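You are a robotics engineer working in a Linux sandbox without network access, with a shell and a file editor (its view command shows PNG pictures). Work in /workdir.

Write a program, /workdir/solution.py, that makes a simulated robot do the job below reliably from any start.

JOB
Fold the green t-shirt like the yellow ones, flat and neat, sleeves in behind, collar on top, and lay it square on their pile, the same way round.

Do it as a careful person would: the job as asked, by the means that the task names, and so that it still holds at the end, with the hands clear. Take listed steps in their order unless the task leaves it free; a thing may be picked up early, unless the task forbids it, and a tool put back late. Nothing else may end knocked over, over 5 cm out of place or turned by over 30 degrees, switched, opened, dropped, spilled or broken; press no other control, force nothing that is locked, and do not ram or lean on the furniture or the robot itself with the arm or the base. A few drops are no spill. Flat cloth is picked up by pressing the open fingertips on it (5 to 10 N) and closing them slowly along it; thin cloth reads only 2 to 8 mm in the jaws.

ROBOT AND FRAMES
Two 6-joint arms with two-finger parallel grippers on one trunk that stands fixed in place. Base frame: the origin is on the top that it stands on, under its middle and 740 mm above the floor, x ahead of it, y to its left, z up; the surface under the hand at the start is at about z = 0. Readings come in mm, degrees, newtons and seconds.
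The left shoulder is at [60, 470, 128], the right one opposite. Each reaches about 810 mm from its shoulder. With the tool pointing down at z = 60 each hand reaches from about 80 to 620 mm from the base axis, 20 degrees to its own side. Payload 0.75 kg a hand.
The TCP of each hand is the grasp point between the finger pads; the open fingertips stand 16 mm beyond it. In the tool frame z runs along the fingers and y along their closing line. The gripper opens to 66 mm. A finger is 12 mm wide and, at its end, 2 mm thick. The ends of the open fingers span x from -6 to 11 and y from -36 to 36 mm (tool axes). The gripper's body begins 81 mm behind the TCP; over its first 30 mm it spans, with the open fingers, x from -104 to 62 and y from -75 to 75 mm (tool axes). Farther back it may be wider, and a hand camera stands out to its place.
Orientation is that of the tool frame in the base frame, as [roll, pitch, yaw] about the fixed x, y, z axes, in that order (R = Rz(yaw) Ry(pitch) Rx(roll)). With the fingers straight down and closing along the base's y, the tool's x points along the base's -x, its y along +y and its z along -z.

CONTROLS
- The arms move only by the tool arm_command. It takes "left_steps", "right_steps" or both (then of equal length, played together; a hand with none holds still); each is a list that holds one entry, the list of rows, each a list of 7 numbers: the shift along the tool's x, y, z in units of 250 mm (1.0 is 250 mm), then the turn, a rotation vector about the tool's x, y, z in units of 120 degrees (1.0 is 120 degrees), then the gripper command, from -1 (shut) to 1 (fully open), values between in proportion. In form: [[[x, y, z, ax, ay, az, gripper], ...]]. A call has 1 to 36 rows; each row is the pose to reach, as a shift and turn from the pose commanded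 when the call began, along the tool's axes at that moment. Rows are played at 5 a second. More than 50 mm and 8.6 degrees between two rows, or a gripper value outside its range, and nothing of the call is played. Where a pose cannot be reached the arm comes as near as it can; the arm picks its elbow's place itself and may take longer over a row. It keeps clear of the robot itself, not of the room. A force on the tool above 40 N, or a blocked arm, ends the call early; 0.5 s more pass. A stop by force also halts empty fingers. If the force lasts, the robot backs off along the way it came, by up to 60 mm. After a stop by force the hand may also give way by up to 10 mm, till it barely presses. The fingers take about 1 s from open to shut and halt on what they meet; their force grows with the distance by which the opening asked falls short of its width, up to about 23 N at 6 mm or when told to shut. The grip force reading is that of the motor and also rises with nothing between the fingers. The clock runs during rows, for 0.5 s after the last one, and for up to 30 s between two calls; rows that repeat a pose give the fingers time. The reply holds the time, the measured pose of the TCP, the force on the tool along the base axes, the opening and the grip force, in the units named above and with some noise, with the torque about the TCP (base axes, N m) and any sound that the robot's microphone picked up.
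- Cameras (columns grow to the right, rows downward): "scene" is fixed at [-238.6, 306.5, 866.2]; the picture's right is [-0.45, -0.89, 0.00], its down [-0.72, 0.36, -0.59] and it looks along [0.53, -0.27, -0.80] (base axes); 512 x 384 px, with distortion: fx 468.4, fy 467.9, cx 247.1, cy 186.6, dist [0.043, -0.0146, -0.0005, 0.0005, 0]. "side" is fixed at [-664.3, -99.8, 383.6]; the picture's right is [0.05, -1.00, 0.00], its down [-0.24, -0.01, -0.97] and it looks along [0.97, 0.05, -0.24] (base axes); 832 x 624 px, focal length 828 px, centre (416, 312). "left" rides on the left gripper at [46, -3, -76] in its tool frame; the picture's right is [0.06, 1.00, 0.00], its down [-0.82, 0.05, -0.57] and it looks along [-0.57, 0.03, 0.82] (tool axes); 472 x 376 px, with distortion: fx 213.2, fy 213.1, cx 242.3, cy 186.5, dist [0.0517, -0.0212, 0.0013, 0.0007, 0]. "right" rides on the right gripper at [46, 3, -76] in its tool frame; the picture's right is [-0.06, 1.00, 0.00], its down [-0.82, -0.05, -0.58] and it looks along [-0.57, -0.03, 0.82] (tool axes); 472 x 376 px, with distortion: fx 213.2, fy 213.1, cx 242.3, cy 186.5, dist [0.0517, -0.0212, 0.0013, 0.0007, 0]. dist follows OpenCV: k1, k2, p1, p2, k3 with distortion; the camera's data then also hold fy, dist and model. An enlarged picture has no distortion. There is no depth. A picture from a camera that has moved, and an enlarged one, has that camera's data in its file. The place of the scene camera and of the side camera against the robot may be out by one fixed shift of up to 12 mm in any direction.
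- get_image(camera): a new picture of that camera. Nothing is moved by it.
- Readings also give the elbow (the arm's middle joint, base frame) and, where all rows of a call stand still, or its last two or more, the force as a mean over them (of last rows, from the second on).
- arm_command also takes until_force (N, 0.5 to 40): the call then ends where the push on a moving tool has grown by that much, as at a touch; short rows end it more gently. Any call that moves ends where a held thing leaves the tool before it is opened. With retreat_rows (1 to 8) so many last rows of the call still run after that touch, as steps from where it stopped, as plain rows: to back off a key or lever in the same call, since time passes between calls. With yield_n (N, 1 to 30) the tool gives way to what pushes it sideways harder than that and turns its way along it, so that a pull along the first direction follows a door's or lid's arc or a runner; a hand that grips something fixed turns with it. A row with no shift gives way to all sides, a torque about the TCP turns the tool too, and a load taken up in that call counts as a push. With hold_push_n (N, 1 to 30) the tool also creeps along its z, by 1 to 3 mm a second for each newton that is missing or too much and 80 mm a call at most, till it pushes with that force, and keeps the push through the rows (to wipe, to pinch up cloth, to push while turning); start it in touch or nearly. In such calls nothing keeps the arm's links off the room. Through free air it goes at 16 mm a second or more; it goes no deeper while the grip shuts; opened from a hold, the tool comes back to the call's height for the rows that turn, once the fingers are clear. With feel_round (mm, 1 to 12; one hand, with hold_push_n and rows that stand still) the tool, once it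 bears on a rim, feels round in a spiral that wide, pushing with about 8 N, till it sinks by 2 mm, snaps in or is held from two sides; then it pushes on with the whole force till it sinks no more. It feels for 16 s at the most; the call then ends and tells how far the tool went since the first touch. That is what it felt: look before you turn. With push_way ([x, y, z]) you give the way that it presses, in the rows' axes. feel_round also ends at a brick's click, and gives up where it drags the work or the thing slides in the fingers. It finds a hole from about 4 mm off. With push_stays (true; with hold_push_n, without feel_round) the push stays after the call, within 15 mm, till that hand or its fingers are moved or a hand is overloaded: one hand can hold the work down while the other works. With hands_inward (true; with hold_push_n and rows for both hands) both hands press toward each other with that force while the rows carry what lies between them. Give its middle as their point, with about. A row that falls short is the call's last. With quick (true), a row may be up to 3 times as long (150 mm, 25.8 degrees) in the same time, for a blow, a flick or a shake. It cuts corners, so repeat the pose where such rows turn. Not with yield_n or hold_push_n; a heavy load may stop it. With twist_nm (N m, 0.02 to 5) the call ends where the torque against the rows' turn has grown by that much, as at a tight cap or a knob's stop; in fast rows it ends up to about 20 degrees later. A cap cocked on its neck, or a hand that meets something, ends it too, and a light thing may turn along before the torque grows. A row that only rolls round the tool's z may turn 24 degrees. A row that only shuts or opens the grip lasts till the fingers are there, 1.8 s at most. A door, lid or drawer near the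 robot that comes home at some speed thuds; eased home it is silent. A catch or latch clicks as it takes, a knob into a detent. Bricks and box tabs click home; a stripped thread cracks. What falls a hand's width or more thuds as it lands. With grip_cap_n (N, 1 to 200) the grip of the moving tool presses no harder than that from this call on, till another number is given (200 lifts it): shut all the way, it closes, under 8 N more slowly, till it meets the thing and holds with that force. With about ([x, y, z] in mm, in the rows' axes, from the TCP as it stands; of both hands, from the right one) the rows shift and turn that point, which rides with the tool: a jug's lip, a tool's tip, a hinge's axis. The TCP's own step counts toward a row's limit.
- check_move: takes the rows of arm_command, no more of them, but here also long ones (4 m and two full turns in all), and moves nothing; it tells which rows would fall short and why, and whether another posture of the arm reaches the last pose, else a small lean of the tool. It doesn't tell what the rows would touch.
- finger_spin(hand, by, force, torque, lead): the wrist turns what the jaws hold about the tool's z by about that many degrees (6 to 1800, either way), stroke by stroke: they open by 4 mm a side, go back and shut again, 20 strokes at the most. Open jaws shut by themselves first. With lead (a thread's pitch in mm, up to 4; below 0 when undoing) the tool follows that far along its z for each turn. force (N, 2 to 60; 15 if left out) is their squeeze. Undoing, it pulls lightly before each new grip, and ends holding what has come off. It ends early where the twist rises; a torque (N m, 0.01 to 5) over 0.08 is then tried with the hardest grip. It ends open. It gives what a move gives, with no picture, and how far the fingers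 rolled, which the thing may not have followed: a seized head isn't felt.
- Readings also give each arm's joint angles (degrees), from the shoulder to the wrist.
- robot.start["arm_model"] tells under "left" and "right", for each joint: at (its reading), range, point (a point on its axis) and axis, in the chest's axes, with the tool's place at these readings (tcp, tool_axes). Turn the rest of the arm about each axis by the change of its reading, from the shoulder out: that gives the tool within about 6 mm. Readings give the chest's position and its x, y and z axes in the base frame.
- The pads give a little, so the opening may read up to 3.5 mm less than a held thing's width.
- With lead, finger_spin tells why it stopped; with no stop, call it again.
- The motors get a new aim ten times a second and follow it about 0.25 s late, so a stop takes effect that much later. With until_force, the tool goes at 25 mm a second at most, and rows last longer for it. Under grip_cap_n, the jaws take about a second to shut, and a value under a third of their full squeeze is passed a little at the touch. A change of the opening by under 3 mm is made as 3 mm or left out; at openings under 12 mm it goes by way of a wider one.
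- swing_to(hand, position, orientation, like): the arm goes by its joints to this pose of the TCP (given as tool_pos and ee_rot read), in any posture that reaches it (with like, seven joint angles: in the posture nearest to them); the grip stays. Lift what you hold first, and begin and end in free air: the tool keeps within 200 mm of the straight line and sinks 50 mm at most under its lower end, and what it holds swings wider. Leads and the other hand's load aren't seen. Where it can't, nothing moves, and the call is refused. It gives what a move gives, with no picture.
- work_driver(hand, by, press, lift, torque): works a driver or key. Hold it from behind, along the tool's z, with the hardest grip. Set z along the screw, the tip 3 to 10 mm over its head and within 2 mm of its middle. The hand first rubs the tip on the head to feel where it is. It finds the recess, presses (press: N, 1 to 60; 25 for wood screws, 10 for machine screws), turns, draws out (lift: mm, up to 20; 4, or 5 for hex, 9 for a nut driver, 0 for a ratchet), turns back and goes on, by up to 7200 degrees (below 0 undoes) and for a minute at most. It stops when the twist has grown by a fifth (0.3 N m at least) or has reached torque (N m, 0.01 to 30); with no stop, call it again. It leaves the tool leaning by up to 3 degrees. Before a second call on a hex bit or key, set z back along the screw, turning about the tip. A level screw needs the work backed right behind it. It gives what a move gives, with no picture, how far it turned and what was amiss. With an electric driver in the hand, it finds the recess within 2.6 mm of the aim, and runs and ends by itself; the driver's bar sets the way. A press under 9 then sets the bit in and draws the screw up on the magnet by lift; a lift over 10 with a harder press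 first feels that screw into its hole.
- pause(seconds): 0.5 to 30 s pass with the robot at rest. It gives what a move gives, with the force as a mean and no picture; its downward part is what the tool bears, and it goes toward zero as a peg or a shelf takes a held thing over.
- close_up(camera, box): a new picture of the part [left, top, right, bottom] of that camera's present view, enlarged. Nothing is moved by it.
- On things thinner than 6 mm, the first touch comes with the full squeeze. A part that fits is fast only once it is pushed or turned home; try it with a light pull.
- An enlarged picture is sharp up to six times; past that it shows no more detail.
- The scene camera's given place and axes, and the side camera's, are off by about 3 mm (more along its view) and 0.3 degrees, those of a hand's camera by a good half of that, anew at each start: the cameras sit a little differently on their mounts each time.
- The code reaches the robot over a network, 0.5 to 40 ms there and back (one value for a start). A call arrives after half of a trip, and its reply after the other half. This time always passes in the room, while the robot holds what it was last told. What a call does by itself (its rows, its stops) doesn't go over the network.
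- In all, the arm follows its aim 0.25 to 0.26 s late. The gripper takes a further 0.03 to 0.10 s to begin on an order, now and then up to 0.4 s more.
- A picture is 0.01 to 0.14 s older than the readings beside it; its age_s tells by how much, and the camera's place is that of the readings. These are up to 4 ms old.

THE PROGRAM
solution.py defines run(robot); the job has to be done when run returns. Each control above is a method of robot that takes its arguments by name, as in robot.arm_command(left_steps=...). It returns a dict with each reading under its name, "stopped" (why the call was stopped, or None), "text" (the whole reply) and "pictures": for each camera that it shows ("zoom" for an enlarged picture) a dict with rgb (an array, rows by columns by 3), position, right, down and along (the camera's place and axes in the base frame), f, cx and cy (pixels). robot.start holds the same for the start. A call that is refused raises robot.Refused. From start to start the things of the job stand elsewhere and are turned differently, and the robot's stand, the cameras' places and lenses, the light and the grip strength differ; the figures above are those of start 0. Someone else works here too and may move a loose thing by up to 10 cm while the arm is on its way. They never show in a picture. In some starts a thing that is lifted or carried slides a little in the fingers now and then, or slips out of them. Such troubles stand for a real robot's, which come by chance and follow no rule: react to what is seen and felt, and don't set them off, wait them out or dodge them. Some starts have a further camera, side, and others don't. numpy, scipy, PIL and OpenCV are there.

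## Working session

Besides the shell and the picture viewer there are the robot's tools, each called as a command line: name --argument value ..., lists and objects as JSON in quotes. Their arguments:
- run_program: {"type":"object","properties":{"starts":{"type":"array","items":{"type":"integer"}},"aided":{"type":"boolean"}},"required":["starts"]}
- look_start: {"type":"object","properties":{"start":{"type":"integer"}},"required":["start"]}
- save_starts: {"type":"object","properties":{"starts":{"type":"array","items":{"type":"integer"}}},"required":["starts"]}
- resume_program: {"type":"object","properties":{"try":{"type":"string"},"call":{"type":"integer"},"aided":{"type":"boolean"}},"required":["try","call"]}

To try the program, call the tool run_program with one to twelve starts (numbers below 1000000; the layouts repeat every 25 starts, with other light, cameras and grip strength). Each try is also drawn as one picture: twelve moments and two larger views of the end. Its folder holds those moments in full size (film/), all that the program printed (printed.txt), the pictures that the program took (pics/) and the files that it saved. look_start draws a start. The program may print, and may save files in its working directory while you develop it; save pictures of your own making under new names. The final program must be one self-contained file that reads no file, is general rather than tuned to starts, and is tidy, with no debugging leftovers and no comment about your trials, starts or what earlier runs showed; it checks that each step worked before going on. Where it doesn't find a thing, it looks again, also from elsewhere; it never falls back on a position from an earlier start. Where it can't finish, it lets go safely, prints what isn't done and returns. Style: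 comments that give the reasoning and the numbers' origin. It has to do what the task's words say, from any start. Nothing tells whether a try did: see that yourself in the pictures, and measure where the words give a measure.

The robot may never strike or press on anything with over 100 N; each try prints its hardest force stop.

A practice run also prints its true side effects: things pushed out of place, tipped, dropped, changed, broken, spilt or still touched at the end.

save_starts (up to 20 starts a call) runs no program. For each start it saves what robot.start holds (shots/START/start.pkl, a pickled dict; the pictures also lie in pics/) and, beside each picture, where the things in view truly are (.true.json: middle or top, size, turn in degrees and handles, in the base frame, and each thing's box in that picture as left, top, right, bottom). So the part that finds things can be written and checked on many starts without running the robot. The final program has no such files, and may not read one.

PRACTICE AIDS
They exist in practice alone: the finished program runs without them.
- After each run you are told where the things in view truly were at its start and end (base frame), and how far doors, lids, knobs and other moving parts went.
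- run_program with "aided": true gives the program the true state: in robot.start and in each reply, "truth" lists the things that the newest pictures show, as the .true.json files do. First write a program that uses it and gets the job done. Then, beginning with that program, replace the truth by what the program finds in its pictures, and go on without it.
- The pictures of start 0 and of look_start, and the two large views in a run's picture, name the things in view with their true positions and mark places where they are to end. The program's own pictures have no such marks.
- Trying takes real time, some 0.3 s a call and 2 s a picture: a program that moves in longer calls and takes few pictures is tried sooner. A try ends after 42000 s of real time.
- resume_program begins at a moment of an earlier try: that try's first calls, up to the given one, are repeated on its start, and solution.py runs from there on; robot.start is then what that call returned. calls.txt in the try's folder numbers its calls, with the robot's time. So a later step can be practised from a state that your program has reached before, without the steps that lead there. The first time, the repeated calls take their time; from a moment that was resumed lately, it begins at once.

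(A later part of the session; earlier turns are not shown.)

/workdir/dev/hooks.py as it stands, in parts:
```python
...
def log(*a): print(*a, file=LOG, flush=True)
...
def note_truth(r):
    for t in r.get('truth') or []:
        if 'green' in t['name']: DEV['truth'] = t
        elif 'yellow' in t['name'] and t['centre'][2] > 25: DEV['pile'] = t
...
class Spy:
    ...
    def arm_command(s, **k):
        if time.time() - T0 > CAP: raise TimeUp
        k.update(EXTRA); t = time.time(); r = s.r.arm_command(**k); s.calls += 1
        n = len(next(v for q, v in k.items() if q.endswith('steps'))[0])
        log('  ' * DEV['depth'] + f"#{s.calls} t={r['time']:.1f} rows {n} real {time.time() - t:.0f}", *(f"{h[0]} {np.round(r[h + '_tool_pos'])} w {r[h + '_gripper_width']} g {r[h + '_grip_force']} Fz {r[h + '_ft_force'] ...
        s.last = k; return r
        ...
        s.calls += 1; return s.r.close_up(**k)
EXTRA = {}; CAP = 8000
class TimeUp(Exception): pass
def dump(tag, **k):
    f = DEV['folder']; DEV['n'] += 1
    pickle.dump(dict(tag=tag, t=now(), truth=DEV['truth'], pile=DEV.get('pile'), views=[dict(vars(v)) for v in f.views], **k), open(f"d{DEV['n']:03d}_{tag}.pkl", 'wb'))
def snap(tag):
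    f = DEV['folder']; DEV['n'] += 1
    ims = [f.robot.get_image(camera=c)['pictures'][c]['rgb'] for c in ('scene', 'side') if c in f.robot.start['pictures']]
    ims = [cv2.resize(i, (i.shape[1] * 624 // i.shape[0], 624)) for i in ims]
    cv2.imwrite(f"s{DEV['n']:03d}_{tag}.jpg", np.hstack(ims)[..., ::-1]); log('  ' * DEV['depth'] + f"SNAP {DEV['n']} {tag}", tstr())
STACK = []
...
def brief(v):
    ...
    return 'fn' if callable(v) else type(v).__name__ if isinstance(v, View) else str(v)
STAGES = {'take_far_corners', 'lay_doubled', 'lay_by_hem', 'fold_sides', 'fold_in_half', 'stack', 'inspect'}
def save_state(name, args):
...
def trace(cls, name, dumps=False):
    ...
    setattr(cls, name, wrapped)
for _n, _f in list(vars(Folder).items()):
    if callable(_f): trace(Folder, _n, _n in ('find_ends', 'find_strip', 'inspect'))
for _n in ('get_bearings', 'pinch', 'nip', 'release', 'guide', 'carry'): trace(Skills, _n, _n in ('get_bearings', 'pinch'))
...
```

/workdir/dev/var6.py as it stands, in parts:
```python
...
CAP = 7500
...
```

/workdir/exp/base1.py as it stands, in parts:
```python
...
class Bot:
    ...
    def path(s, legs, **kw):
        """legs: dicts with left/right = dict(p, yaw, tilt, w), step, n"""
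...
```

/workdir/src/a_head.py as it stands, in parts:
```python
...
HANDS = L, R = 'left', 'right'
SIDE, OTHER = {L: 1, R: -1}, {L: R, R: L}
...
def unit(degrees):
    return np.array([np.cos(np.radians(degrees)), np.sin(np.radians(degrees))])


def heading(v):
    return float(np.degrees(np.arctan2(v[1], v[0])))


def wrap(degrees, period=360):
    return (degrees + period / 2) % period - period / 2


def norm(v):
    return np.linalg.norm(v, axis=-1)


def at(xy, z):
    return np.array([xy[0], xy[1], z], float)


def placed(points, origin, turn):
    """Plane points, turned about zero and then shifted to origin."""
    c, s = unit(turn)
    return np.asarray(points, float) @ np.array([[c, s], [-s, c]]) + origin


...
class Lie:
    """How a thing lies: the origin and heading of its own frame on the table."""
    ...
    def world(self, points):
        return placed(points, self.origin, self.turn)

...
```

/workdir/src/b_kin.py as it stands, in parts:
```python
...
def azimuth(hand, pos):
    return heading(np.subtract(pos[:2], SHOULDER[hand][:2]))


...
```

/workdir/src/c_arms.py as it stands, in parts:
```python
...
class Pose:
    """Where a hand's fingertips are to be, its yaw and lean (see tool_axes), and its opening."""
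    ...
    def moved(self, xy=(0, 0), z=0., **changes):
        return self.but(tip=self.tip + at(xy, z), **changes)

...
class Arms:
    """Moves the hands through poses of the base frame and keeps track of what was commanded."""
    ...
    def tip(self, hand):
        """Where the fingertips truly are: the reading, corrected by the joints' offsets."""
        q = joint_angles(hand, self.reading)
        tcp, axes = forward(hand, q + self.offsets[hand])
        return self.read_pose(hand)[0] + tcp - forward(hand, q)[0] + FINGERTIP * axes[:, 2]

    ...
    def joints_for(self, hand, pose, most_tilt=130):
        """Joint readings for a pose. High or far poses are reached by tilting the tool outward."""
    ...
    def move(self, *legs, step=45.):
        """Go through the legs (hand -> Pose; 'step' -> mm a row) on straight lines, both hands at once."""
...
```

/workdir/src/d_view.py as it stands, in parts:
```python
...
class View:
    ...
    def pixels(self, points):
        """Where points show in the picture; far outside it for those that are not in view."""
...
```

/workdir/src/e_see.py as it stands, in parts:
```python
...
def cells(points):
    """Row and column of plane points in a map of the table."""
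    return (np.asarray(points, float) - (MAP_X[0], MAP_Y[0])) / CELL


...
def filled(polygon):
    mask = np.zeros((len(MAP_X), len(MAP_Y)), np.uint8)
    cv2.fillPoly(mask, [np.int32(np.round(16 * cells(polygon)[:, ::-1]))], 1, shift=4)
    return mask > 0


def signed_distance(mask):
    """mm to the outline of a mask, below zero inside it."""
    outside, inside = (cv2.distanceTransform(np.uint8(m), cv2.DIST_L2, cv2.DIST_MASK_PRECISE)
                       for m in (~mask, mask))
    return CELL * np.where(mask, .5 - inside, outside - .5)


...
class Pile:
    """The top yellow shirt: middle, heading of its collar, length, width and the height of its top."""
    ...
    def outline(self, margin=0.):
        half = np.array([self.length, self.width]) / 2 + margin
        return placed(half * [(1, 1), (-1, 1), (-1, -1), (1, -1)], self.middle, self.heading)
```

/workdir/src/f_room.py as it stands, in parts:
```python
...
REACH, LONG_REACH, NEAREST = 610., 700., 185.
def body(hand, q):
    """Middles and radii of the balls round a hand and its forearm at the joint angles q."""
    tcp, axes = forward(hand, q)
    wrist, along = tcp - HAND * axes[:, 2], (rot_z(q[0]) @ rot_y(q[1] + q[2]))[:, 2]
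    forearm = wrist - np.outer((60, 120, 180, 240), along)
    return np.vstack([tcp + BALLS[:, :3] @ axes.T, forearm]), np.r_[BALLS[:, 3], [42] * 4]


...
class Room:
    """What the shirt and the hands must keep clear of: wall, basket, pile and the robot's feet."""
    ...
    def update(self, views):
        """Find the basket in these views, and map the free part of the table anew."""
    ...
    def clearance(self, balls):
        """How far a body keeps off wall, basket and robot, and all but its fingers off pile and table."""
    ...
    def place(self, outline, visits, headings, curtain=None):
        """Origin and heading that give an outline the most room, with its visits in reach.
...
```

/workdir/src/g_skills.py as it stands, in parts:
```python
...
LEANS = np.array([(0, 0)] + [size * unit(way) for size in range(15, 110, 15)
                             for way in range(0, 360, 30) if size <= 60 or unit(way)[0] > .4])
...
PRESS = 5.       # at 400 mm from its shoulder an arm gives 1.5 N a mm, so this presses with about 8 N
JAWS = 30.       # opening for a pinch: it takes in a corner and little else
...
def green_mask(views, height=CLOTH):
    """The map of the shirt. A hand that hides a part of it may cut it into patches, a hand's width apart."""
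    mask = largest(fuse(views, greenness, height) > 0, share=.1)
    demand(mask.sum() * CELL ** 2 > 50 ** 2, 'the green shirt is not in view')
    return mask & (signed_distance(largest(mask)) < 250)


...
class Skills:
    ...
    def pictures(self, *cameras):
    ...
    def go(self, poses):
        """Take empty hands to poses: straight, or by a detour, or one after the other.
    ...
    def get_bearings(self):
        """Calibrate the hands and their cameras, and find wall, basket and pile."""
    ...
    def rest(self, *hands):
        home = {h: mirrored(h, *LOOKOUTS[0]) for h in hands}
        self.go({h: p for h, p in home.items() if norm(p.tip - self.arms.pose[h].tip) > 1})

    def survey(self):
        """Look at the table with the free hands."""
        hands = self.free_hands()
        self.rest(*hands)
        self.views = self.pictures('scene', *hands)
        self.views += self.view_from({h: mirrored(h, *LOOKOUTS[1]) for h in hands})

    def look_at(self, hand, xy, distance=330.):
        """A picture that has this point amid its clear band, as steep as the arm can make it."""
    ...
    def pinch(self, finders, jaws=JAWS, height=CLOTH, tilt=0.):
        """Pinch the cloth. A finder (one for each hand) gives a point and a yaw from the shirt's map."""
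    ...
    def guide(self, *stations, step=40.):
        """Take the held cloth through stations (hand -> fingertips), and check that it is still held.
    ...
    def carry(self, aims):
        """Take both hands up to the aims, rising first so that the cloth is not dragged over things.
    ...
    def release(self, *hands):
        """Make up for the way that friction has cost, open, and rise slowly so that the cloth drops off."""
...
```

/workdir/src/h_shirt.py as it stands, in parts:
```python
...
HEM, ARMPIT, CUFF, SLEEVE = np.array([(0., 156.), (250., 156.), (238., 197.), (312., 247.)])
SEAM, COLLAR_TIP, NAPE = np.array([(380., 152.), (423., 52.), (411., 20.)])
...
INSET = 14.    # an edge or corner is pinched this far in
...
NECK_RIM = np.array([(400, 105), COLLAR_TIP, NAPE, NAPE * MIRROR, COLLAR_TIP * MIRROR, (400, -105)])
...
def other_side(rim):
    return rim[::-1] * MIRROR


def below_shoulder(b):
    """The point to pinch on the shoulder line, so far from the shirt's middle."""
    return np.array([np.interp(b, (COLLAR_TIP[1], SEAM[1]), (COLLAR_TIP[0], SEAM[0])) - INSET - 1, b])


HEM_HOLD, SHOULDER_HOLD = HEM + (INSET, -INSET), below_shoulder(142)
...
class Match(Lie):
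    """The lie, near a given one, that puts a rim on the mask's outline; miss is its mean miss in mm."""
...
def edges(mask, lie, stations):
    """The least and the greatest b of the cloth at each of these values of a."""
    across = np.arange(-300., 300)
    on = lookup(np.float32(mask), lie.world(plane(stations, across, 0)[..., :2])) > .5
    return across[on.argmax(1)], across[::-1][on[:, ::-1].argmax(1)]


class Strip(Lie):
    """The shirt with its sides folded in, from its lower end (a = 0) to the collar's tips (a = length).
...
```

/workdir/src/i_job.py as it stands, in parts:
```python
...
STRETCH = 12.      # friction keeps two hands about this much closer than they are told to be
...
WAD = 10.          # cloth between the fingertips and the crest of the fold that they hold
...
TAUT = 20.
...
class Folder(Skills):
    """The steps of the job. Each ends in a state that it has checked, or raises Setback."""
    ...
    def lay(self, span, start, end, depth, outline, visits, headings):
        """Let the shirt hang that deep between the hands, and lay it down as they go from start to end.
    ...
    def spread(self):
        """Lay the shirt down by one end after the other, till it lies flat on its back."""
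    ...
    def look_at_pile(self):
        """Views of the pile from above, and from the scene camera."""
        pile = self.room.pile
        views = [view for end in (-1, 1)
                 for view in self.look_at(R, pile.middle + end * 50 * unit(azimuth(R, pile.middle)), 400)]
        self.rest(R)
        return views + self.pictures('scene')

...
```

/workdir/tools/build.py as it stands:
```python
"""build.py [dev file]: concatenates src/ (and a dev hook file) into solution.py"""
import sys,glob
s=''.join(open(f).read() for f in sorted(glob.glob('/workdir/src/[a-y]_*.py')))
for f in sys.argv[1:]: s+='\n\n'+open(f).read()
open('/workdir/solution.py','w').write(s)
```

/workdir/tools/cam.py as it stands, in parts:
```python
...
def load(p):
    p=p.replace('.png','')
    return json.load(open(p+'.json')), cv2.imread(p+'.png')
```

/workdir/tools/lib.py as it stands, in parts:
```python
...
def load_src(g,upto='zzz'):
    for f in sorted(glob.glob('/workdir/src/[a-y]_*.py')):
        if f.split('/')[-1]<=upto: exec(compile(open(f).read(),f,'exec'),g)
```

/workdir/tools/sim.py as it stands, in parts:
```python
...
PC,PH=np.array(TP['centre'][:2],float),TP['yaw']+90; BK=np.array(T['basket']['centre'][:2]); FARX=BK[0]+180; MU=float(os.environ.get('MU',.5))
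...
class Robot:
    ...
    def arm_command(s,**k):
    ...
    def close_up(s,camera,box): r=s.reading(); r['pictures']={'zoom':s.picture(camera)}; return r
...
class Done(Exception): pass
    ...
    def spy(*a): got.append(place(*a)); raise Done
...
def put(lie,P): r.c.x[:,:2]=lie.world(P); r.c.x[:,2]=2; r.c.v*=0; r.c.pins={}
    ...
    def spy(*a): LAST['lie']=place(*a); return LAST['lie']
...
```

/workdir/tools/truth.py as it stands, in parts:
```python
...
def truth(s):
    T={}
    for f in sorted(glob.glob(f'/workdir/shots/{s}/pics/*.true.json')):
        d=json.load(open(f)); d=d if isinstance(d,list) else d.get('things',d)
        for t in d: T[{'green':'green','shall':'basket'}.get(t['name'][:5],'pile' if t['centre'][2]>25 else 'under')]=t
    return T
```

```bash
cd /workdir && cat tools/truth.py && cat tools/lib.py | head -40 && python3 - <<'E'
import sys; sys.path.insert(0,'tools')
from truth import truth
for s in range(25):
    T=truth(s); p=T.get('pile'); b=T.get('basket')
    print(s, p and (p['centre'][:2], round((p['yaw']+90+180)%360-180)), b and (b['centre'][:2], b['size'], b['yaw']), T['green']['centre'][:2])
E
```

```text
import json,glob
def truth(s):
    T={}
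    for f in sorted(glob.glob(f'/workdir/shots/{s}/pics/*.true.json')):
        d=json.load(open(f)); d=d if isinstance(d,list) else d.get('things',d)
        for t in d: T[{'green':'green','shall':'basket'}.get(t['name'][:5],'pile' if t['centre'][2]>25 else 'under')]=t
    return T
import sys,glob,pickle,time; sys.path.insert(0,'/workdir/tools')
def load_src(g,upto='zzz'):
    for f in sorted(glob.glob('/workdir/src/[a-y]_*.py')):
        if f.split('/')[-1]<=upto: exec(compile(open(f).read(),f,'exec'),g)
0 ([108.0, -197.0], -1) ([400.0, 520.0], [310.0, 240.0, 70.0], -90.0) [41.0, 243.0]
1 ([128.0, -239.0], 27) ([500.0, 470.0], [310.0, 240.0, 70.0], -90.0) [191.0, 145.0]
2 ([184.0, -238.0], -9) ([500.0, 370.0], [310.0, 240.0, 70.0], -90.0) [202.0, 30.0]
3 ([60.0, -239.0], -13) ([400.0, 520.0], [310.0, 240.0, 70.0], -90.0) [2.0, 219.0]
4 None ([450.0, 420.0], [310.0, 240.0, 70.0], -90.0) [171.0, 125.0]
5 ([78.0, -233.0], 22) ([450.0, 420.0], [310.0, 240.0, 70.0], -90.0) [165.0, 165.0]
6 ([111.0, -215.0], 23) ([500.0, 470.0], [310.0, 240.0, 70.0], -90.0) [141.0, 182.0]
7 ([105.0, -251.0], -17) ([450.0, 520.0], [310.0, 240.0, 70.0], -90.0) [94.0, 193.0]
8 ([144.0, -177.0], -9) ([500.0, 470.0], [310.0, 240.0, 70.0], -90.0) [147.0, 140.0]
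9 ([166.0, -239.0], -4) ([450.0, 520.0], [310.0, 240.0, 70.0], -90.0) [164.0, 206.0]
10 ([197.0, -137.0], 9) ([500.0, 470.0], [310.0, 240.0, 70.0], -90.0) [134.0, 182.0]
11 ([153.0, -191.0], 18) ([500.0, 420.0], [310.0, 240.0, 70.0], -90.0) [219.0, 147.0]
12 ([179.0, -202.0], -15) ([500.0, 470.0], [310.0, 240.0, 70.0], -90.0) [195.0, 180.0]
13 ([196.0, -228.0], 15) ([500.0, 370.0], [310.0, 240.0, 70.0], -90.0) [221.0, 47.0]
14 ([205.0, -200.0], 0) ([500.0, 470.0], [310.0, 240.0, 70.0], -90.0) [124.0, 218.0]
15 ([101.0, -222.0], -1) ([500.0, 470.0], [310.0, 240.0, 70.0], -90.0) [143.0, 202.0]
16 ([134.0, -237.0], -19) ([500.0, 370.0], [310.0, 240.0, 70.0], -90.0) [200.0, 2.0]
17 ([94.0, -188.0], 17) ([450.0, 520.0], [310.0, 240.0, 70.0], -90.0) [164.0, 207.0]
18 ([206.0, -258.0], -6) ([500.0, 470.0], [310.0, 240.0, 70.0], -90.0) [205.0, 216.0]
19 ([217.0, -245.0], 3) ([500.0, 520.0], [310.0, 240.0, 70.0], -90.0) [215.0, 237.0]
20 ([150.0, -204.0], 28) ([450.0, 420.0], [310.0, 240.0, 70.0], -90.0) [178.0, 128.0]
21 ([116.0, -195.0], 2) ([450.0, 470.0], [310.0, 240.0, 70.0], -90.0) [83.0, 192.0]
22 ([204.0, -217.0], 24) ([500.0, 470.0], [310.0, 240.0, 70.0], -90.0) [197.0, 183.0]
23 ([106.0, -224.0], -17) ([400.0, 420.0], [310.0, 240.0, 70.0], -90.0) [124.0, 139.0]
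24 ([230.0, -156.0], 23) ([500.0, 470.0], [310.0, 240.0, 70.0], -90.0) [212.0, 155.0]
```

```bash
cd /workdir && sed -n 80,200p tools/sim.py; grep -n "> fold_sides" -B8 -A34 runs/016_start609/log.txt | cut -c1-250; sed -n 120,128p runs/016_start609/calls.txt
```

```text
            s.c.run(T,a,s.pose); s.t+=T
        s.c.run(.5,s.pose,s.pose); s.t+=.5
        if s.c.calm<3: s.frames.append(s.top())
        return s.reading()
    def picture(s,cam):
        pic=dict(s.st['pictures'][cam])
        if cam in M.HANDS:
            p,R=s.pose[cam]; A=R@s.mount[cam][1]; pic.update(position=p+R@s.mount[cam][0],right=A[:,0],down=A[:,1],along=A[:,2])
        v=M.View(cam,pic,s.reading()); H,W=pic['rgb'].shape[:2]
        if not hasattr(s,'rays'): s.rays={}
        if cam not in s.rays: s.rays[cam]=v.rays(np.mgrid[:H,:W][::-1].reshape(2,-1).T)
        ray=s.rays[cam]@v.axes.T; hit=lambda z:np.where(ray[:,2:]<-1e-3,v.pos[:2]+ray[:,:2]*((z-v.pos[2])/np.minimum(ray[:,2:],-1e-3)),9999)
        im=np.tile(np.uint8([140,80,60]),(H*W,1)); t=hit(0); im[(t[:,0]<FARX)&(t[:,0]>FARX-770)&(abs(t[:,1])<620)]=(215,160,90)
        for z in(20,45,70): im[(abs(hit(z)-BK)<[120,155]).all(1)]=(200,185,165)
        for z in(10,25,38): q=M.placed(hit(z)-PC,0,-PH); on=(abs(q)<[110,90]).all(1); im[on]=(215,182,80)
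        im[on&(abs(np.hypot(q[:,0]-100,q[:,1])-52)<6)]=(180,143,60); im=im.reshape(H,W,3)
        uv=v.pixels(s.c.x)[s.c.tri]
        for tr in uv[(uv>-999).all((1,2))]: cv2.fillConvexPoly(im,np.int32(tr*16),(60,125,75),shift=4)
        im[cv2.erode(1-v.clear,np.ones((9,9),np.uint8))>0]=25; pic['rgb']=im; return pic
    def get_image(s,camera): r=s.reading(); r['pictures']={camera:s.picture(camera)}; return r
    def close_up(s,camera,box): r=s.reading(); r['pictures']={'zoom':s.picture(camera)}; return r
    def top(s):
        im=np.full((400,400,3),60,np.uint8); px=lambda p:np.int32((np.array([480,730])-np.asarray(p)[...,1::-1])/2.3)
        cv2.line(im,tuple(px([FARX,500])),tuple(px([FARX,-500])),(0,0,200)); cv2.circle(im,tuple(px([0,0])),20,(0,0,0),-1)
        cv2.fillPoly(im,[px(M.placed([[110,90],[-110,90],[-110,-90],[110,-90]],PC,PH))],(60,180,200)); cv2.rectangle(im,tuple(px(BK-[120,155])),tuple(px(BK+[120,155])),(200,200,200),-1)
        X=s.c.x[s.c.tri]; nz=np.cross(X[:,1]-X[:,0],X[:,2]-X[:,0]); nz=nz[:,2]/(np.linalg.norm(nz,axis=1)+1e-9); cnt=np.zeros((400,400),np.uint8)
        for k in np.argsort(X[...,2].mean(1)): z=X[k,:,2].mean(); cv2.fillConvexPoly(im,px(X[k]),(int(60+z*.35),int(110+60*abs(nz[k])),20) if nz[k]>0 else (int(60+z*.35),int(110+60*abs(nz[k])),140))
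        for i,k in enumerate(s.c.corner): cv2.putText(im,'HHSSn'[i],tuple(px(s.c.x[k])+[-4,4]),0,.4,(255,255,255))
        for h in M.HANDS:
            q=M.inverse(h,*s.pose[h])
            for c_,r in zip(*M.body(h,q)): cv2.circle(im,tuple(px(c_)),int(r/2.3),(0,0,0),1)
        cv2.putText(im,f'{s.t:.0f} '+'/'.join(getattr(M,'STACK',[])[-2:]),(3,392),0,.42,(255,255,255)); return im
r=Robot(); t=time.time(); M.LOOP=24
class Done(Exception): pass
def planned(f,fn):
    place=f.room.place; got=[]
    def spy(*a): got.append(place(*a)); raise Done
    M.save_state=lambda *a:0; f.room.place=spy
    try: fn()
    except Done: pass
    del f.room.place; return got[0]
def put(lie,P): r.c.x[:,:2]=lie.world(P); r.c.x[:,2]=2; r.c.v*=0; r.c.pins={}
if os.environ.get('KIN'):
    # kinematics only: the cloth jumps to the ideal state after each step
    r.c.run=lambda *a:0; M.ATTEMPTS=1
    def reflect(P,a,b):
        n=M.unit(M.heading(b-a)+90); d=(P-a)@n; return P-2*np.minimum(d,0)[:,None]*n
    def after(name,fn):
        old=getattr(M.Folder,name)
        def new(f,*a): out=old(f,*a); pins=r.c.pins; fn(f,out); r.c.pins=pins; return out
        setattr(M.Folder,name,new)
    q=M.placed(r.c.P-M.SLEEVE,0,-M.heading(M.HEM*[1,-1]-M.SLEEVE)); c3=np.array(T['green']['own_corners'][3][:2]); cc=np.array(T['green']['centre'][:2])
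    put(M.Lie(c3,M.heading(cc-c3)),np.c_[np.minimum(q[:,0],215-.25*abs(q[:,1])),q[:,1]*.3])
    after('trail',lambda f,lie:put(lie,np.c_[(510-q[:,0])*.4,q[:,1]*.2]))
    LAST={}; place=M.Room.place
    def spy(*a): LAST['lie']=place(*a); return LAST['lie']
    M.Room.place=spy
    def diag(f,_):
        LAST['d']=LAST.get('d',0)+1
        if LAST['d']>=2: return put(LAST['lie'],np.c_[-abs(r.c.P[:,0]-305),r.c.P[:,1]]@np.eye(2))
        P=reflect(r.c.P,M.SLEEVE*[1,-1],M.HEM); P=M.placed(P-M.HEM,0,90-M.heading(M.SLEEVE*[1,-1]-M.HEM))+(0,-255); put(LAST['lie'],P*[-1,1-2*(SEED%2)])
    after('lay_doubled',diag)
    after('lay_flat',lambda f,lie:put(lie,r.c.P))
    after('swap_hands',lambda f,h:0)
    old_strip=M.Folder.find_strip; B=np.where(abs(r.c.P[:,1])>94,np.sign(r.c.P[:,1])*(188-abs(r.c.P[:,1])),r.c.P[:,1]); A=r.c.P[:,0]
    def find_strip(f,*a):
        T=M.TUCK; k=M.STACK[-1]
        put(LAST['lie'],np.c_[A if k=='fold_sides' else abs(A-T)+T-15 if k=='tuck_hem' else abs(A-203)+35,B]); return old_strip(f,*a)
    M.Folder.find_strip=find_strip
    N=[int(os.environ.get('BACK',0))]
    def collar(f,*a):
        N[0]-=1; return None if N[0]>=0 else 0.
    M.Folder.find_collar=collar
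    old_rel=M.Skills.release
    def rel(f,*h):
        old_rel(f,*h)
        if M.STACK and M.STACK[-1]=='swap_hands':
            qq=M.placed(r.c.P-M.SLEEVE,0,-M.heading(M.HEM*[1,-1]-M.SLEEVE)); put(LAST['lie'],np.c_[10-qq[:,0]*.45,qq[:,1]*.3])
    M.Skills.release=rel
try: M.run(r)
finally:
    from montage import montage
    F=[f for i,f in enumerate(r.frames)]
    F=F or [r.top()]
    cv2.imwrite('film.png',montage(F,10,(200,200)) if len(F)>30 else montage(F,6,(330,330))); pickle.dump(F,open('frames.pkl','wb'))
    q=M.placed(r.c.x[:,:2]-PC,0,-PH); print(S,SEED,'robot s',round(r.t),'real',round(time.time()-t),'extent on pile',q.min(0).round(),q.max(0).round(),'neck',q[r.c.corner[4]].round(),'hems',q[r.c.corner[:2]].round().tolist())
126-  < lay_by_hem Lie([128. 238.],-40.0,m0.0)
127-  > find_ends (Lie([128. 238.],-40.0,m0.0)) t=151 real=3682
128-    #117 t=155.2 rows 16 real 13 l [384. 298. 343.] w 66.0 g 0.0 Fz -7 r [ 377. -302.  346.] w 66.0 g 0.1 Fz -7 
129-    #121 t=156.8 rows 5 real 5 l [389. 243. 355.] w 66.0 g 0.1 Fz 5 r [ 383. -245.  361.] w 66.0 g 0.1 Fz 4 
130-  < find_ends (Lie([125. 239.],-38.9,m1.4),Lie([141. 245.],-39.2,m1.7))
131-  > find_collar (Lie([141. 245.],-39.2,m1.7),4.0) t=157 real=3705
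132-  < find_collar 2
133-< spread (Lie([125. 239.],-38.9,m1.4),Lie([141. 245.],-39.2,m1.7))
134:> fold_sides (Lie([125. 239.],-38.9,m1.4),Lie([141. 245.],-39.2,m1.7)) t=157 real=3709
135-  > pinch ({right:fn,left:fn}) t=157 real=3709
136-    #126 t=162.8 rows 20 real 14 l [ 92. 161. 144.] w 66.0 g 0.1 Fz 3 r [394. -69. 144.] w 66.0 g 0.0 Fz -4 
137-    > nip ({left:P([ 85. 165.   0.],y-39,l[ 0. -0.]),right:P([392. -65.   0.],y-39,l[0. 0.])},5.0,16) t=163 real=3727
138-      #129 t=165.1 rows 4 real 7 l [ 90. 162.  30.] w 39.0 g 0.0 Fz 3 r [395. -69.  33.] w 30.2 g 0.1 Fz 3 
139-      #130 t=166.3 rows 3 real 34 l [ 88. 162.  16.] w 30.2 g 0.1 Fz 9 r [396. -67.  19.] w 30.2 g 0.1 Fz 8 
140-      #131 t=169.3 rows 6 real 226 l [ 87. 169.  43.] w 2.1 g 19.7 Fz -5 r [391. -72.  28.] w 3.9 g 19.7 Fz -5 
141-      SNAP 25 nip corners [[212, 356, 8], [30, 130, 9], [251, -84, 1], [468, 167, 1]] neck [448, -29, 2] open 0.88 top 41.0
142-      POSES {left:P([ 82. 165.  40.],y-39,l[0. 0.]),right:P([390. -63.  35.],y-39,l[0. 0.])} TIPS [ 85. 172.  29.] [390. -70.  13.]
143-  > carry ({left:[ 36. 142. 375.],right:[ 314. -135.  375.]}) t=169 real=4001
144-    > guide ({left:[ 74. 165. 157.],right:[386. -73. 154.]},{left:[ 63. 159. 291.],right:[366. -90. 290.]},{left:[ 49. 150. 358.],right:[ 338. -114.  358.]},{left:[ 36. 142. 375.],right:[ 314. -135.  375.]}) t=169 real=4001
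145-      #134 t=173.4 rows 10 real 361 l [ 38. 136. 384.] w 2.1 g 19.1 Fz -7 r [ 316. -129.  377.] w 3.9 g 19.7 Fz 8 
146-      SNAP 27 carry corners [[48, 112, 151], [35, 134, 287], [253, -99, 201], [276, -56, 44]] neck [333, -137, 291] open 0.18 top 382.0
147-      POSES {left:P([ 36. 142. 375.],y-47,l[0. 0.]),right:P([ 314. -135.  375.],y-48,l[ 9. 12.])} TIPS [ 37. 141. 369.] [ 318. -125.  363.]
148-  > guide ({left:[241. 347. 137.],right:[519.  70. 137.]}) t=173 real=4369
149-    #137 t=176.8 rows 12 real 240 l [248. 350. 155.] w 2.1 g 18.9 Fz 3 r [514.  57. 141.] w 3.9 g 19.1 Fz 1 
150-    SNAP 28 fold_sides corners [[160, 220, 7], [216, 317, 69], [412, 55, 6], [315, -24, 7]] neck [530, 55, 63] open 0.53 top 150.0
151-    POSES {left:P([241. 347. 137.],y-47,l[0. 0.]),right:P([519.  70. 137.],y-48,l[29. 34.])} TIPS [242. 348. 141.] [517.  71. 133.]
152-  > guide ({left:[161. 267. 132.],right:[438. -10. 132.]},{left:[110. 216.  55.],right:[387. -62.  55.]},{left:[ 68. 174.  14.],right:[ 345. -103.   14.]}) t=177 real=4614
153-    #140 t=180.0 rows 12 real 176 l [ 74. 177.  27.] w 2.1 g 19.5 Fz 0 r [ 350. -110.   22.] w 3.9 g 19.1 Fz 3 
154-    SNAP 29 fold_sides corners [[151, 213, 2], [133, 227, 2], [395, 41, 5], [298, -32, 1]] neck [414, -69, 2] open 0.47 top 34.0
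155-    POSES {left:P([ 68. 174.  14.],y-47,l[0. 0.]),right:P([ 345. -103.   14.],y-48,l[ 9. 12.])} TIPS [ 73. 180.  12.] [ 350. -104.    8.]
156-  > release (left,right) t=180 real=4795
157-    #143 t=182.0 rows 5 real 65 l [ 66. 171.  56.] w 30.2 g 0.1 Fz -4 r [ 337. -120.   52.] w 29.9 g 0.1 Fz -5 
158-    SNAP 30 release corners [[150, 212, 2], [134, 227, 2], [395, 41, 5], [298, -33, 1]] neck [415, -67, 2] open 0.47 top 34.0
159-    POSES {left:P([ 61. 170.  54.],y-47,l[0. 0.]),right:P([ 337. -110.   54.],y-48,l[ 9. 12.])} TIPS [ 64. 175.  42.] [ 338. -115.   38.]
160-  > find_strip (-45,10.0) t=182 real=4862
161-    #146 t=187.0 rows 22 real 16 l [384. 299. 344.] w 65.8 g 0.0 Fz -7 r [ 377. -298.  347.] w 65.8 g 0.0 Fz -8 
162-    #150 t=188.6 rows 5 real 4 l [390. 243. 353.] w 65.8 g 0.1 Fz 6 r [ 384. -244.  361.] w 65.8 g 0.1 Fz 5 
163-    #153 t=191.0 rows 7 real 7 l [262.  98. 293.] w 65.8 g 0.0 Fz -6 
164-  < find_strip Strip([122. 236.],-45.1,L433 W158 stray8)
165-  > find_collar (Lie([129. 229.],-45.1,m0.0),10.0) t=191 real=4897
166-  < find_collar -18
167-< fold_sides Strip([122. 236.],-45.1,L433 W158 stray8)
168-> stack (Strip([122. 236.],-45.1,L433 W158 stray8)) t=191 real=4901
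120 155.2 s get_image
121 156.8 s arm_command
122 156.8 s get_image
123 156.8 s get_image
124 157.5 s close_up
125 157.5 s close_up
126 162.8 s arm_command
127 162.8 s get_image
128 162.8 s get_image
```

```bash
cd /workdir && cat > tools/reach1.py <<'E'
import sys; sys.path.insert(0,'/workdir/tools')
from lib import load_src; from truth import truth
load_src(globals())
A=Arms.__new__(Arms); A.offsets={h:np.zeros(6) for h in HANDS}
def room_for(c,h,bk):
    r=Room.__new__(Room); p=Pile.__new__(Pile); p.middle,p.heading,p.length,p.width,p.top=np.array(c,float),h,222,184,42; r.pile=p; r.far=bk[0]+180
    r.to_basket=signed_distance(filled(np.array(bk)+np.array([(-120,-155),(120,-155),(120,155),(-120,155)]))); r.to_pile=signed_distance(filled(p.outline(4))); return r
def best(r,hand,tip,yaw):
    g=-99
    for lean in placed(LEANS,0,azimuth(hand,tip)):
        q=A.joints_for(hand,Pose(tip,yaw,lean),0)
        if q is not None: g=max(g,r.clearance(body(hand,q)))
    return g
for s in range(25):
    T=truth(s); p=T.get('pile')
    if not p: continue
    h=wrap(p['yaw']+90); out=[]
    for name,a,pts in (('S1near',-96,lambda o:[(110,417),(-o,210),(0,110),(80,58)]),('S1far',68,lambda o:[(110,417),(-o,210),(0,110),(80,58)]),('S2near',-96,lambda o:[(-o+40,417),(0,110),(-80,62)])):
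        res=[]
        for o in (110,150):
            for sh in range(0,200,10):
                c=np.array(p['centre'][:2])+sh*unit(h+90); r=room_for(c,h,T['basket']['centre'][:2])
                if all(best(r,L,at(placed((a,b),c,h),z),h)>5 for b,z in pts(o)): break
            res.append((sh,int(signed_distance(filled(r.pile.outline(4)))[tuple(np.int32(cells((0,0))))]-48)))
        out.append(f'{name} '+' '.join(f'{a:3d}({b:3d})' for a,b in res))
    print(f"{s:2d} {p['centre'][:2]} {h:4.0f}",' | '.join(out),flush=True)
E
time python3 tools/reach1.py
```

```text
 0 [108.0, -197.0]   -1 S1near   0( 50)  30( 20) | S1far   0( 50)  20( 30) | S2near   0( 50)  20( 30)
 1 [128.0, -239.0]   27 S1near  50( 75)  90( 33) | S1far   0(124)  30( 95) | S2near  60( 65) 100( 26)
 2 [184.0, -238.0]   -9 S1near   0(101)  30( 81) | S1far  40( 76)  80( 58) | S2near   0(101)  40( 76)
 3 [60.0, -239.0]  -13 S1near  30( 42) 190(-51) | S1far  30( 42)  70(  4) | S2near  20( 52)  60( 12)
 5 [78.0, -233.0]   22 S1near  60( 39) 110(-10) | S1far   0( 98)  20( 78) | S2near 110(-10) 110(-10)
 6 [111.0, -215.0]   23 S1near  20( 74)  60( 36) | S1far   0( 96)  10( 85) | S2near  30( 65)  70( 25)
 7 [105.0, -251.0]  -17 S1near  30( 53)  70( 22) | S1far  50( 36)  90( 14) | S2near  20( 62)  40( 44)
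 8 [144.0, -177.0]   -9 S1near   0( 29)   0( 29) | S1far   0( 29)  10( 23) | S2near   0( 29)   0( 29)
 9 [166.0, -239.0]   -4 S1near   0( 97)  40( 63) | S1far  30( 71)  70( 40) | S2near  10( 89)  50( 56)
10 [197.0, -137.0]    9 S1near   0( 41)   0( 41) | S1far   0( 41)   0( 41) | S2near   0( 41)   0( 41)
11 [153.0, -191.0]   18 S1near   0( 82)  30( 53) | S1far   0( 82)   0( 82) | S2near   0( 82)  40( 43)
12 [179.0, -202.0]  -15 S1near   0( 73)   0( 73) | S1far   0( 73)  40( 60) | S2near   0( 73)   0( 73)
13 [196.0, -228.0]   15 S1near  20(105)  60( 67) | S1far  10(115)  50( 77) | S2near  30( 95)  70( 56)
14 [205.0, -200.0]    0 S1near   0( 89)  10( 81) | S1far   0( 89)  40( 61) | S2near   0( 89)  20( 74)
15 [101.0, -222.0]   -1 S1near  10( 65)  50( 25) | S1far   0( 75)  40( 35) | S2near  20( 55)  40( 35)
16 [134.0, -237.0]  -19 S1near   0( 72)  30( 55) | S1far  30( 55)  70( 41) | S2near   0( 72)  20( 60)
17 [94.0, -188.0]   17 S1near   0( 60)  20( 40) | S1far   0( 60)   0( 60) | S2near  50( 11)  50( 11)
18 [206.0, -258.0]   -6 S1near  20(117)  60( 90) | S1far  60( 90) 100( 73) | S2near  30(110)  70( 86)
19 [217.0, -245.0]    3 S1near  20(115)  60( 85) | S1far  50( 92)  90( 63) | S2near  30(107)  70( 76)
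20 [150.0, -204.0]   28 S1near  10( 96)  50( 54) | S1far   0(103)   0(103) | S2near  20( 84)  60( 44)
21 [116.0, -195.0]    2 S1near   0( 53)  20( 33) | S1far   0( 53)  20( 33) | S2near   0( 53)  20( 33)
22 [204.0, -217.0]   24 S1near  30(103)  70( 65) | S1far   0(134)  30(103) | S2near  40( 94)  80( 54)
23 [106.0, -224.0]  -17 S1near  10( 44)  50( 14) | S1far  20( 36)  60(  9) | S2near   0( 51)  20( 36)
24 [230.0, -156.0]   23 S1near   0( 93)  10( 82) | S1far   0( 93)   0( 93) | S2near   0( 93)  20( 74)
real	0m17.408s
user	0m19.653s
sys	0m1.181s
```

```bash
cd /workdir && python3 - <<'E'
import re
s=open('dev/hooks.py').read()
s=s.replace("""k.update(EXTRA); t = time.time(); r = s.r.arm_command(**k); s.calls += 1
""","""k.update(EXTRA); t = time.time(); r = s.r.arm_command(**k); s.calls += 1
        A = DEV['folder'].arms; MOVES.append(dict(cmd=dict(A.commanded), steps=k, reading={q: v for q, v in r.items() if q not in ('pictures', 'truth')}, stack=list(STACK))); pickle.dump(MOVES, open('moves.pkl', 'wb'))
""")
s=s.replace("EXTRA = {}; CAP = 8000","EXTRA = {}; CAP = 8000; MOVES = []; SIDE_CAM = None")
s=s.replace("for c in ('scene', 'side') if c in f.robot.start['pictures']]","for c in ('scene', 'side') if c in f.robot.start['pictures'] or SIDE_CAM]")
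s=s.replace("""for _n, _f in list(vars(Folder).items()):
    if callable(_f): trace(Folder, _n, _n in ('find_ends', 'find_strip', 'inspect'))""","""for _n, _f in list(vars(Folder).items()):
    if callable(_f) and not _n.startswith('_'): trace(Folder, _n, _n in ('find_ends', 'find_strip', 'find_half', 'inspect'))""")
s=s.replace("STAGES = {'take_far_corners', 'lay_doubled', 'lay_by_hem', 'fold_sides', 'fold_in_half', 'stack', 'inspect'}","STAGES = {'take_far_corners', 'lay_doubled', 'lay_by_hem', 'fold_sides', 'fold_in_half', 'fold_onto_pile', 'stack', 'inspect'}")
s+='''
def unplain(v):
    if isinstance(v, tuple) and v and v[0] == 'lie':
        m = Match.__new__(Match) if v[3] is not None else Strip.__new__(Strip) if 'length' in v[4] else Lie.__new__(Lie)
        vars(m).update(origin=v[1], turn=v[2], rim=v[3], **v[4]); return m
    return [unplain(x) for x in v] if isinstance(v, list) else v
def restore(robot, path):
    s = pickle.load(open(path, 'rb')); make = lambda cls, d: (lambda o: (vars(o).update(d), o)[1])(cls.__new__(cls))
    room = make(Room, {**s['room'], 'pile': make(Pile, s['room']['pile'])})
    arms = make(Arms, dict(robot=robot, reading=s['reading'], offsets=s['offsets'], room=room, commanded=s['commanded'], pose={h: Pose(**p) for h, p in s['pose'].items()}))
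    DEV['folder'] = make(Folder, dict(robot=robot, arms=arms, errors=s['errors'], room=room, views=[make(View, v) for v in s['views']], starts=0))
    return DEV['folder'], unplain(s['args'])
'''
open('dev/hooks.py','w').write(s)
E
cat > dev/s1.py <<'E'
# ---- experiment: half fold first, then the sides onto the pile
P = dict(fold=206., drag=30., depth=235., how='mid', half=95., over=145., z_turn=180., shift=40., press=1., far_in=180.)
def fold_in_half(self, hem, neck):
    fold = P['fold']
    def finder(side):
        def find(mask):
            lies = [Match(mask, m.rim, m) for m in (hem, neck)]
            frame = Lie(np.mean([m.world((fold, 0)) for m in lies], 0), lies[0].turn + wrap(lies[1].turn - lies[0].turn) / 2)
            edge = min(np.median(abs(edges(mask, frame, np.arange(-20., 1, 10))[side > 0])), HEM[1] + 8)
            return frame.world((0, side * (edge - INSET))), frame.turn + 90
        return find
    if P['how'] == 'mid':
        self.pinch({h: finder(SIDE[h]) for h in HANDS})
        span = np.clip(norm(self.arms.pose[L].tip - self.arms.pose[R].tip), 274, 299)
        visits = [(L, (fold + INSET, P['half']), REACH), (R, (385, P['half']), REACH)]
        lie = self.lay(span + TAUT, fold + P['depth'] + P['drag'], fold, P['depth'], [(435, 60), (385, 170), (250, 190), (fold - 10, 160)], visits, range(-60, -9, 5))
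    else:
        self.pinch({h: neck.finder(SHOULDER_HOLD * (1, SIDE[h])) for h in HANDS})
        span = np.clip(norm(self.arms.pose[L].tip - self.arms.pose[R].tip), 274, 299) + TAUT
        path = P['path']
        over = lambda a: {h: np.array([a, SIDE[h] * span / 2]) for h in HANDS}
        visits = [(L, (fold + INSET, P['half']), REACH), (R, (385, P['half']), REACH)] + [(h, over(path[n][0])[h], LONG_REACH) for h in HANDS for n in (1, -1)]
        outline = np.array([(435, 60), (385, 170), (250, 190), (fold - 10, 160)])
        lie = self.room.place(np.vstack([outline, other_side(outline)]), visits, range(-60, -9, 5), over(path[0][0]))
        stations = [{h: at(lie.world(over(a)[h]), z) for h in HANDS} for a, z in path]
        self.carry(stations[0]); self.guide(stations[1], step=35); self.guide(*stations[2:], step=30); self.release(*HANDS)
    return self.find_half(lie)
def find_half(self, lie):
    self.survey()
    self.views += self.look_at(L, lie.world((310, 0)), 380)
    return Match(green_mask(self.views, 8), NECK_RIM, lie)
def push_pile(self, hand, way):
    pile, arms = self.room.pile, self.arms
    toward = pile.heading - 90 * SIDE[hand]
    edge = pile.middle - (pile.width / 2 + 4 + 6) * unit(toward)
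    yaw = azimuth(hand, edge) + wrap(toward - azimuth(hand, edge))
    pose = Pose(at(edge - 18 * unit(toward), 9), yaw, 18 * unit(toward))
    self.go({hand: pose.moved(z=110)})
    arms.move({hand: pose.moved(z=14)}, step=25)
    pose = pose.moved(z=-np.clip(arms.tip(hand)[2] - arms.pose[hand].tip[2], -2, 12))
    arms.move({hand: pose}, {hand: pose.moved((way + 18 + 5) * unit(toward))}, step=12)
    snap('push'); log('PUSH', arms.tip(hand), arms.pose[hand].tip)
    arms.move({hand: pose.moved((way - 5) * unit(toward))}, {hand: pose.moved((way - 5) * unit(toward), 110)}, step=30)
def steer(self, *stations, step):
    arms = self.arms
    lags = {h: np.clip(arms.tip(h) - arms.pose[h].tip, -15, 15) for h in HANDS}
    line = at(unit(heading(arms.pose[L].tip - arms.pose[R].tip)), 0)
    lags = {h: (0, 0, lags[h][2]) + line * (line @ (lags[L] + lags[R])) / 2 for h in HANDS}
    self.guide(*({h: s[h] - lags[h] for h in HANDS} for s in stations), step=step)
def fold_onto_pile(self, neck):
    half = P['half']
    if P['shift']: self.push_pile(R, P['shift']); self.room.pile.middle = self.room.pile.middle + P['shift'] * unit(self.room.pile.heading + 90)
    keep = self.views
    pile = self.room.pile = Pile(self.look_at_pile(), self.room.pile); self.room.update([]); log('PILE NOW', vars(pile), DEV.get('pile'))
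    def finder(far):
        def find(mask):
            now = Match(mask, NECK_RIM, neck)
            crease = np.median(edges(mask, Lie(now.origin, now.turn - 90), -np.arange(half - 20, half + 21, 10))[0])
            a = min(crease + P['far_in'], below_shoulder(half)[0]) if far else crease + INSET
            held[far] = a; held['crease'] = crease; log('HELD', held, brief(now))
            return now.world((a, half)), now.turn
        return find
    held = {}
    global PRESS
    PRESS *= P['press']; self.pinch({L: finder(False), R: finder(True)}, P.get('jaws', JAWS), 8.); PRESS /= P['press']
    middle = (held['crease'] + COLLAR_TIP[0]) / 2
    ends = {L: held[False] - middle - STRETCH / 2, R: held[True] - middle + STRETCH / 2}
    goal = Lie(pile.middle + 4 * unit(pile.heading), pile.heading)
    zt = P['z_turn']
    path = P.get('lay') or [(125, 400), (95, 365), (-P['over'], zt), (-.75 * half, zt - 12), (.15 * half, 62), (half - WAD, 24)]
    stations = [{h: at(goal.world((ends[h], b)), pile.top + z) for h in HANDS} for b, z in path]
    self.carry(stations[0])
    self.guide(stations[1], step=25)
    self.steer(stations[2], step=28)
    self.steer(*stations[3:], step=26)
    self.release(*HANDS)
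def inspect(self):
    pile = self.room.pile
    self.rest(*HANDS)
    self.views = self.look_at_pile()
    box = np.array([at(p, z) for p in pile.outline(35) for z in (0, 90)])
    for cam in ('scene', 'side'):
        with contextlib.suppress(Exception):
            v = self.pictures(cam)[0]; uv = v.pixels(box); b = np.clip(np.r_[uv.min(0), uv.max(0)], 0, np.tile(v.rgb.shape[1::-1], 2))
            cv2.imwrite(f'zoom_{cam}.jpg', self.robot.close_up(camera=cam, box=[int(e) for e in b])['pictures']['zoom']['rgb'][..., ::-1])
for _f in (fold_in_half, find_half, push_pile, steer, fold_onto_pile, inspect):
    setattr(Folder, _f.__name__, _f); trace(Folder, _f.__name__, _f.__name__ in ('find_half', 'inspect'))
def run(robot):
    global SIDE_CAM
    note_truth(robot.start); spy = Spy(robot); log('P', P)
    try:
        if STATE:
            SIDE_CAM = True; spy.calls = int(re.search(r'state(\d+)', STATE).group(1)); f, args = restore(spy, STATE)
        else:
            f = Folder(spy); f.get_bearings(); args = f.spread()
        f.fold_onto_pile(f.fold_in_half(*args) if len(args) == 2 else args[0]); f.inspect()
    except Setback as e: log('FAILED', e); print(e)
    snap('end'); log('PILE', vars(f.room.pile), DEV.get('pile')); log('END', now(), time.time() - T0, DEV['truth'])
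STATE = None
E
python3 - <<'E'
s=open('/workdir/tools/sim.py').read()
s=s.replace("    N=[int(os.environ.get('BACK',0))]","""    if hasattr(M.Folder,'find_half'):
        old_half=M.Folder.find_half
        def find_half(f,*a):
            put(LAST['lie'],np.c_[abs(A-206)+206,r.c.P[:,1]]); return old_half(f,*a)
        M.Folder.find_half=find_half
        old_push=M.Folder.push_pile
        def push(f,h,way):
            old_push(f,h,way); PC[:]+=way*M.unit(PH-90*M.SIDE[h])
        M.Folder.push_pile=push
    N=[int(os.environ.get('BACK',0))]""")
open('/workdir/tools/sim.py','w').write(s)
E
python3 tools/build.py dev/hooks.py dev/s1.py && KIN=1 python3 tools/sim.py 9 0 2>&1 | tail; grep -n "> fold_in_half" -A200 /tmp/sim/0_start9/log.txt | cut -c1-230 | grep -v SNAP
```

```text
the way of a hand is not free
9 0 robot s 137 real 33 extent on pile [-114.  111.] [295. 452.] neck [163. 210.] hems [[276.0, 285.0], [17.0, 111.0]]
132:> fold_in_half (Lie([127. 238.],-40.4,m1.2),Lie([127. 235.],-39.9,m0.6)) t=110 real=29
133-  > pinch ({left:fn,right:fn}) t=110 real=29
134-    #109 t=114.9 rows 21 real 0 l [377. 214. 146.] w 66 g 0 Fz 0 r [194.  -4. 146.] w 66 g 0 Fz 0 
135-    > nip ({left:P([377. 214.   0.],y50,l[0. 0.]),right:P([194.  -5.   0.],y50,l[0. 0.])},5.0,16) t=115 real=31
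136-      #112 t=116.2 rows 4 real 0 l [377. 214.  32.] w 30 g 0 Fz 0 r [194.  -5.  32.] w 30 g 0 Fz 0 
137-      #113 t=117.1 rows 2 real 0 l [377. 214.  19.] w 30 g 0 Fz 0 r [194.  -5.  19.] w 30 g 0 Fz 0 
138-      #114 t=119.2 rows 6 real 0 l [377. 214.  54.] w 3.0 g 0 Fz 0 r [194.  -5.  53.] w 3.0 g 0 Fz 0 
140-      POSES {left:P([377. 214.  38.],y50,l[0. 0.]),right:P([194.  -5.  37.],y50,l[0. 0.])} TIPS [377. 214.  38.] [194.  -5.  37.]
141-  > lay (305.0,471.0,206.0,235.0,((435,60),(385,170),(250,190),(196.0,160)),((left,(220.0,95.0),610.0),(right,(385,95.0),610.0)),range(-60, -9, 5)) t=119 real=31
142-    > carry ({left:[488. -27. 280.],right:[ 223. -179.  280.]}) t=119 real=32
143-      > guide ({left:[395. 198. 123.],right:[191. -29. 122.]},{left:[422. 136. 219.],right:[199. -72. 219.]},{left:[458.  49. 268.],right:[ 211. -130.  268.]},{left:[488. -27. 280.],right:[ 223. -179.  280.]}) t=119 real=32
144-        #116 t=121.9 rows 11 real 0 l [480. -18. 291.] w 3.0 g 0 Fz 0 r [ 223. -179.  296.] w 3.0 g 0 Fz 0 
146-        POSES {left:P([488. -27. 280.],y30,l[ 29. -34.]),right:P([ 223. -179.  280.],y30,l[0. 0.])} TIPS [488. -27. 280.] [ 223. -179.  280.]
147-    > guide ({left:[355. 203.  15.],right:[91. 50. 15.]}) t=122 real=32
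148-      #118 t=124.8 rows 12 real 0 l [352. 206.  30.] w 3.0 g 0 Fz 0 r [95. 52. 30.] w 3.0 g 0 Fz 0 
150-      POSES {left:P([355. 203.  15.],y30,l[ 11. -10.]),right:P([91. 50. 15.],y30,l[-13.  -7.])} TIPS [355. 203.  15.] [91. 50. 15.]
151-    > release (left,right) t=125 real=33
152-      #120 t=126.7 rows 5 real 0 l [346. 211.  70.] w 30 g 0 Fz 0 r [101.  56.  70.] w 30 g 0 Fz 0 
154-      POSES {left:P([350. 208.  55.],y30,l[ 11. -10.]),right:P([98. 54. 55.],y30,l[-13.  -7.])} TIPS [350. 208.  55.] [98. 54. 55.]
155-  < lay Lie([120. 305.],-60.0,m0.0)
156-  > find_half (Lie([120. 305.],-60.0,m0.0)) t=127 real=33
157-    #122 t=131.2 rows 20 real 0 l [380. 300. 346.] w 66 g 0 Fz 0 r [ 380. -300.  346.] w 66 g 0 Fz 0 
158-    #126 t=132.7 rows 5 real 0 l [380. 246. 365.] w 66 g 0 Fz 0 r [ 380. -246.  365.] w 66 g 0 Fz 0 
159-    #129 t=134.8 rows 8 real 0 l [266.  54. 298.] w 66 g 0 Fz 0 
160-  < find_half Lie([121. 307.],-60.1,m2.1)
161-< fold_in_half Lie([121. 307.],-60.1,m2.1)
162-> fold_onto_pile (Lie([121. 307.],-60.1,m2.1)) t=135 real=34
163-  > push_pile (right,40.0) t=135 real=34
164-    #131 t=137.3 rows 10 real 0 r [ 152. -362.  134.] w 66 g 0 Fz 0 
165-    SETBACK the way of a hand is not free
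166-FAILED the way of a hand is not free
168-PILE {'top': np.float64(37.0), 'heading': -3.8140792846679688, 'middle': array([ 160., -239.]), 'length': np.float64(236.06288219293353), 'width': np.float64(182.34878447020841)} None
169-END 137.30000000000052 34.33299422264099 {'name': 'green', 'centre': array([275.,  36.,   2.]), 'own_corners': array([[ 461.,   26.,    2.],
170-       [ 191., -130.,    2.],
171-       [  62.,  -89.,    2.],
172-       [ 490.,  158.,    2.]]), 'neck': array([343., -41.,   2.]), 'top_z': 2}
```

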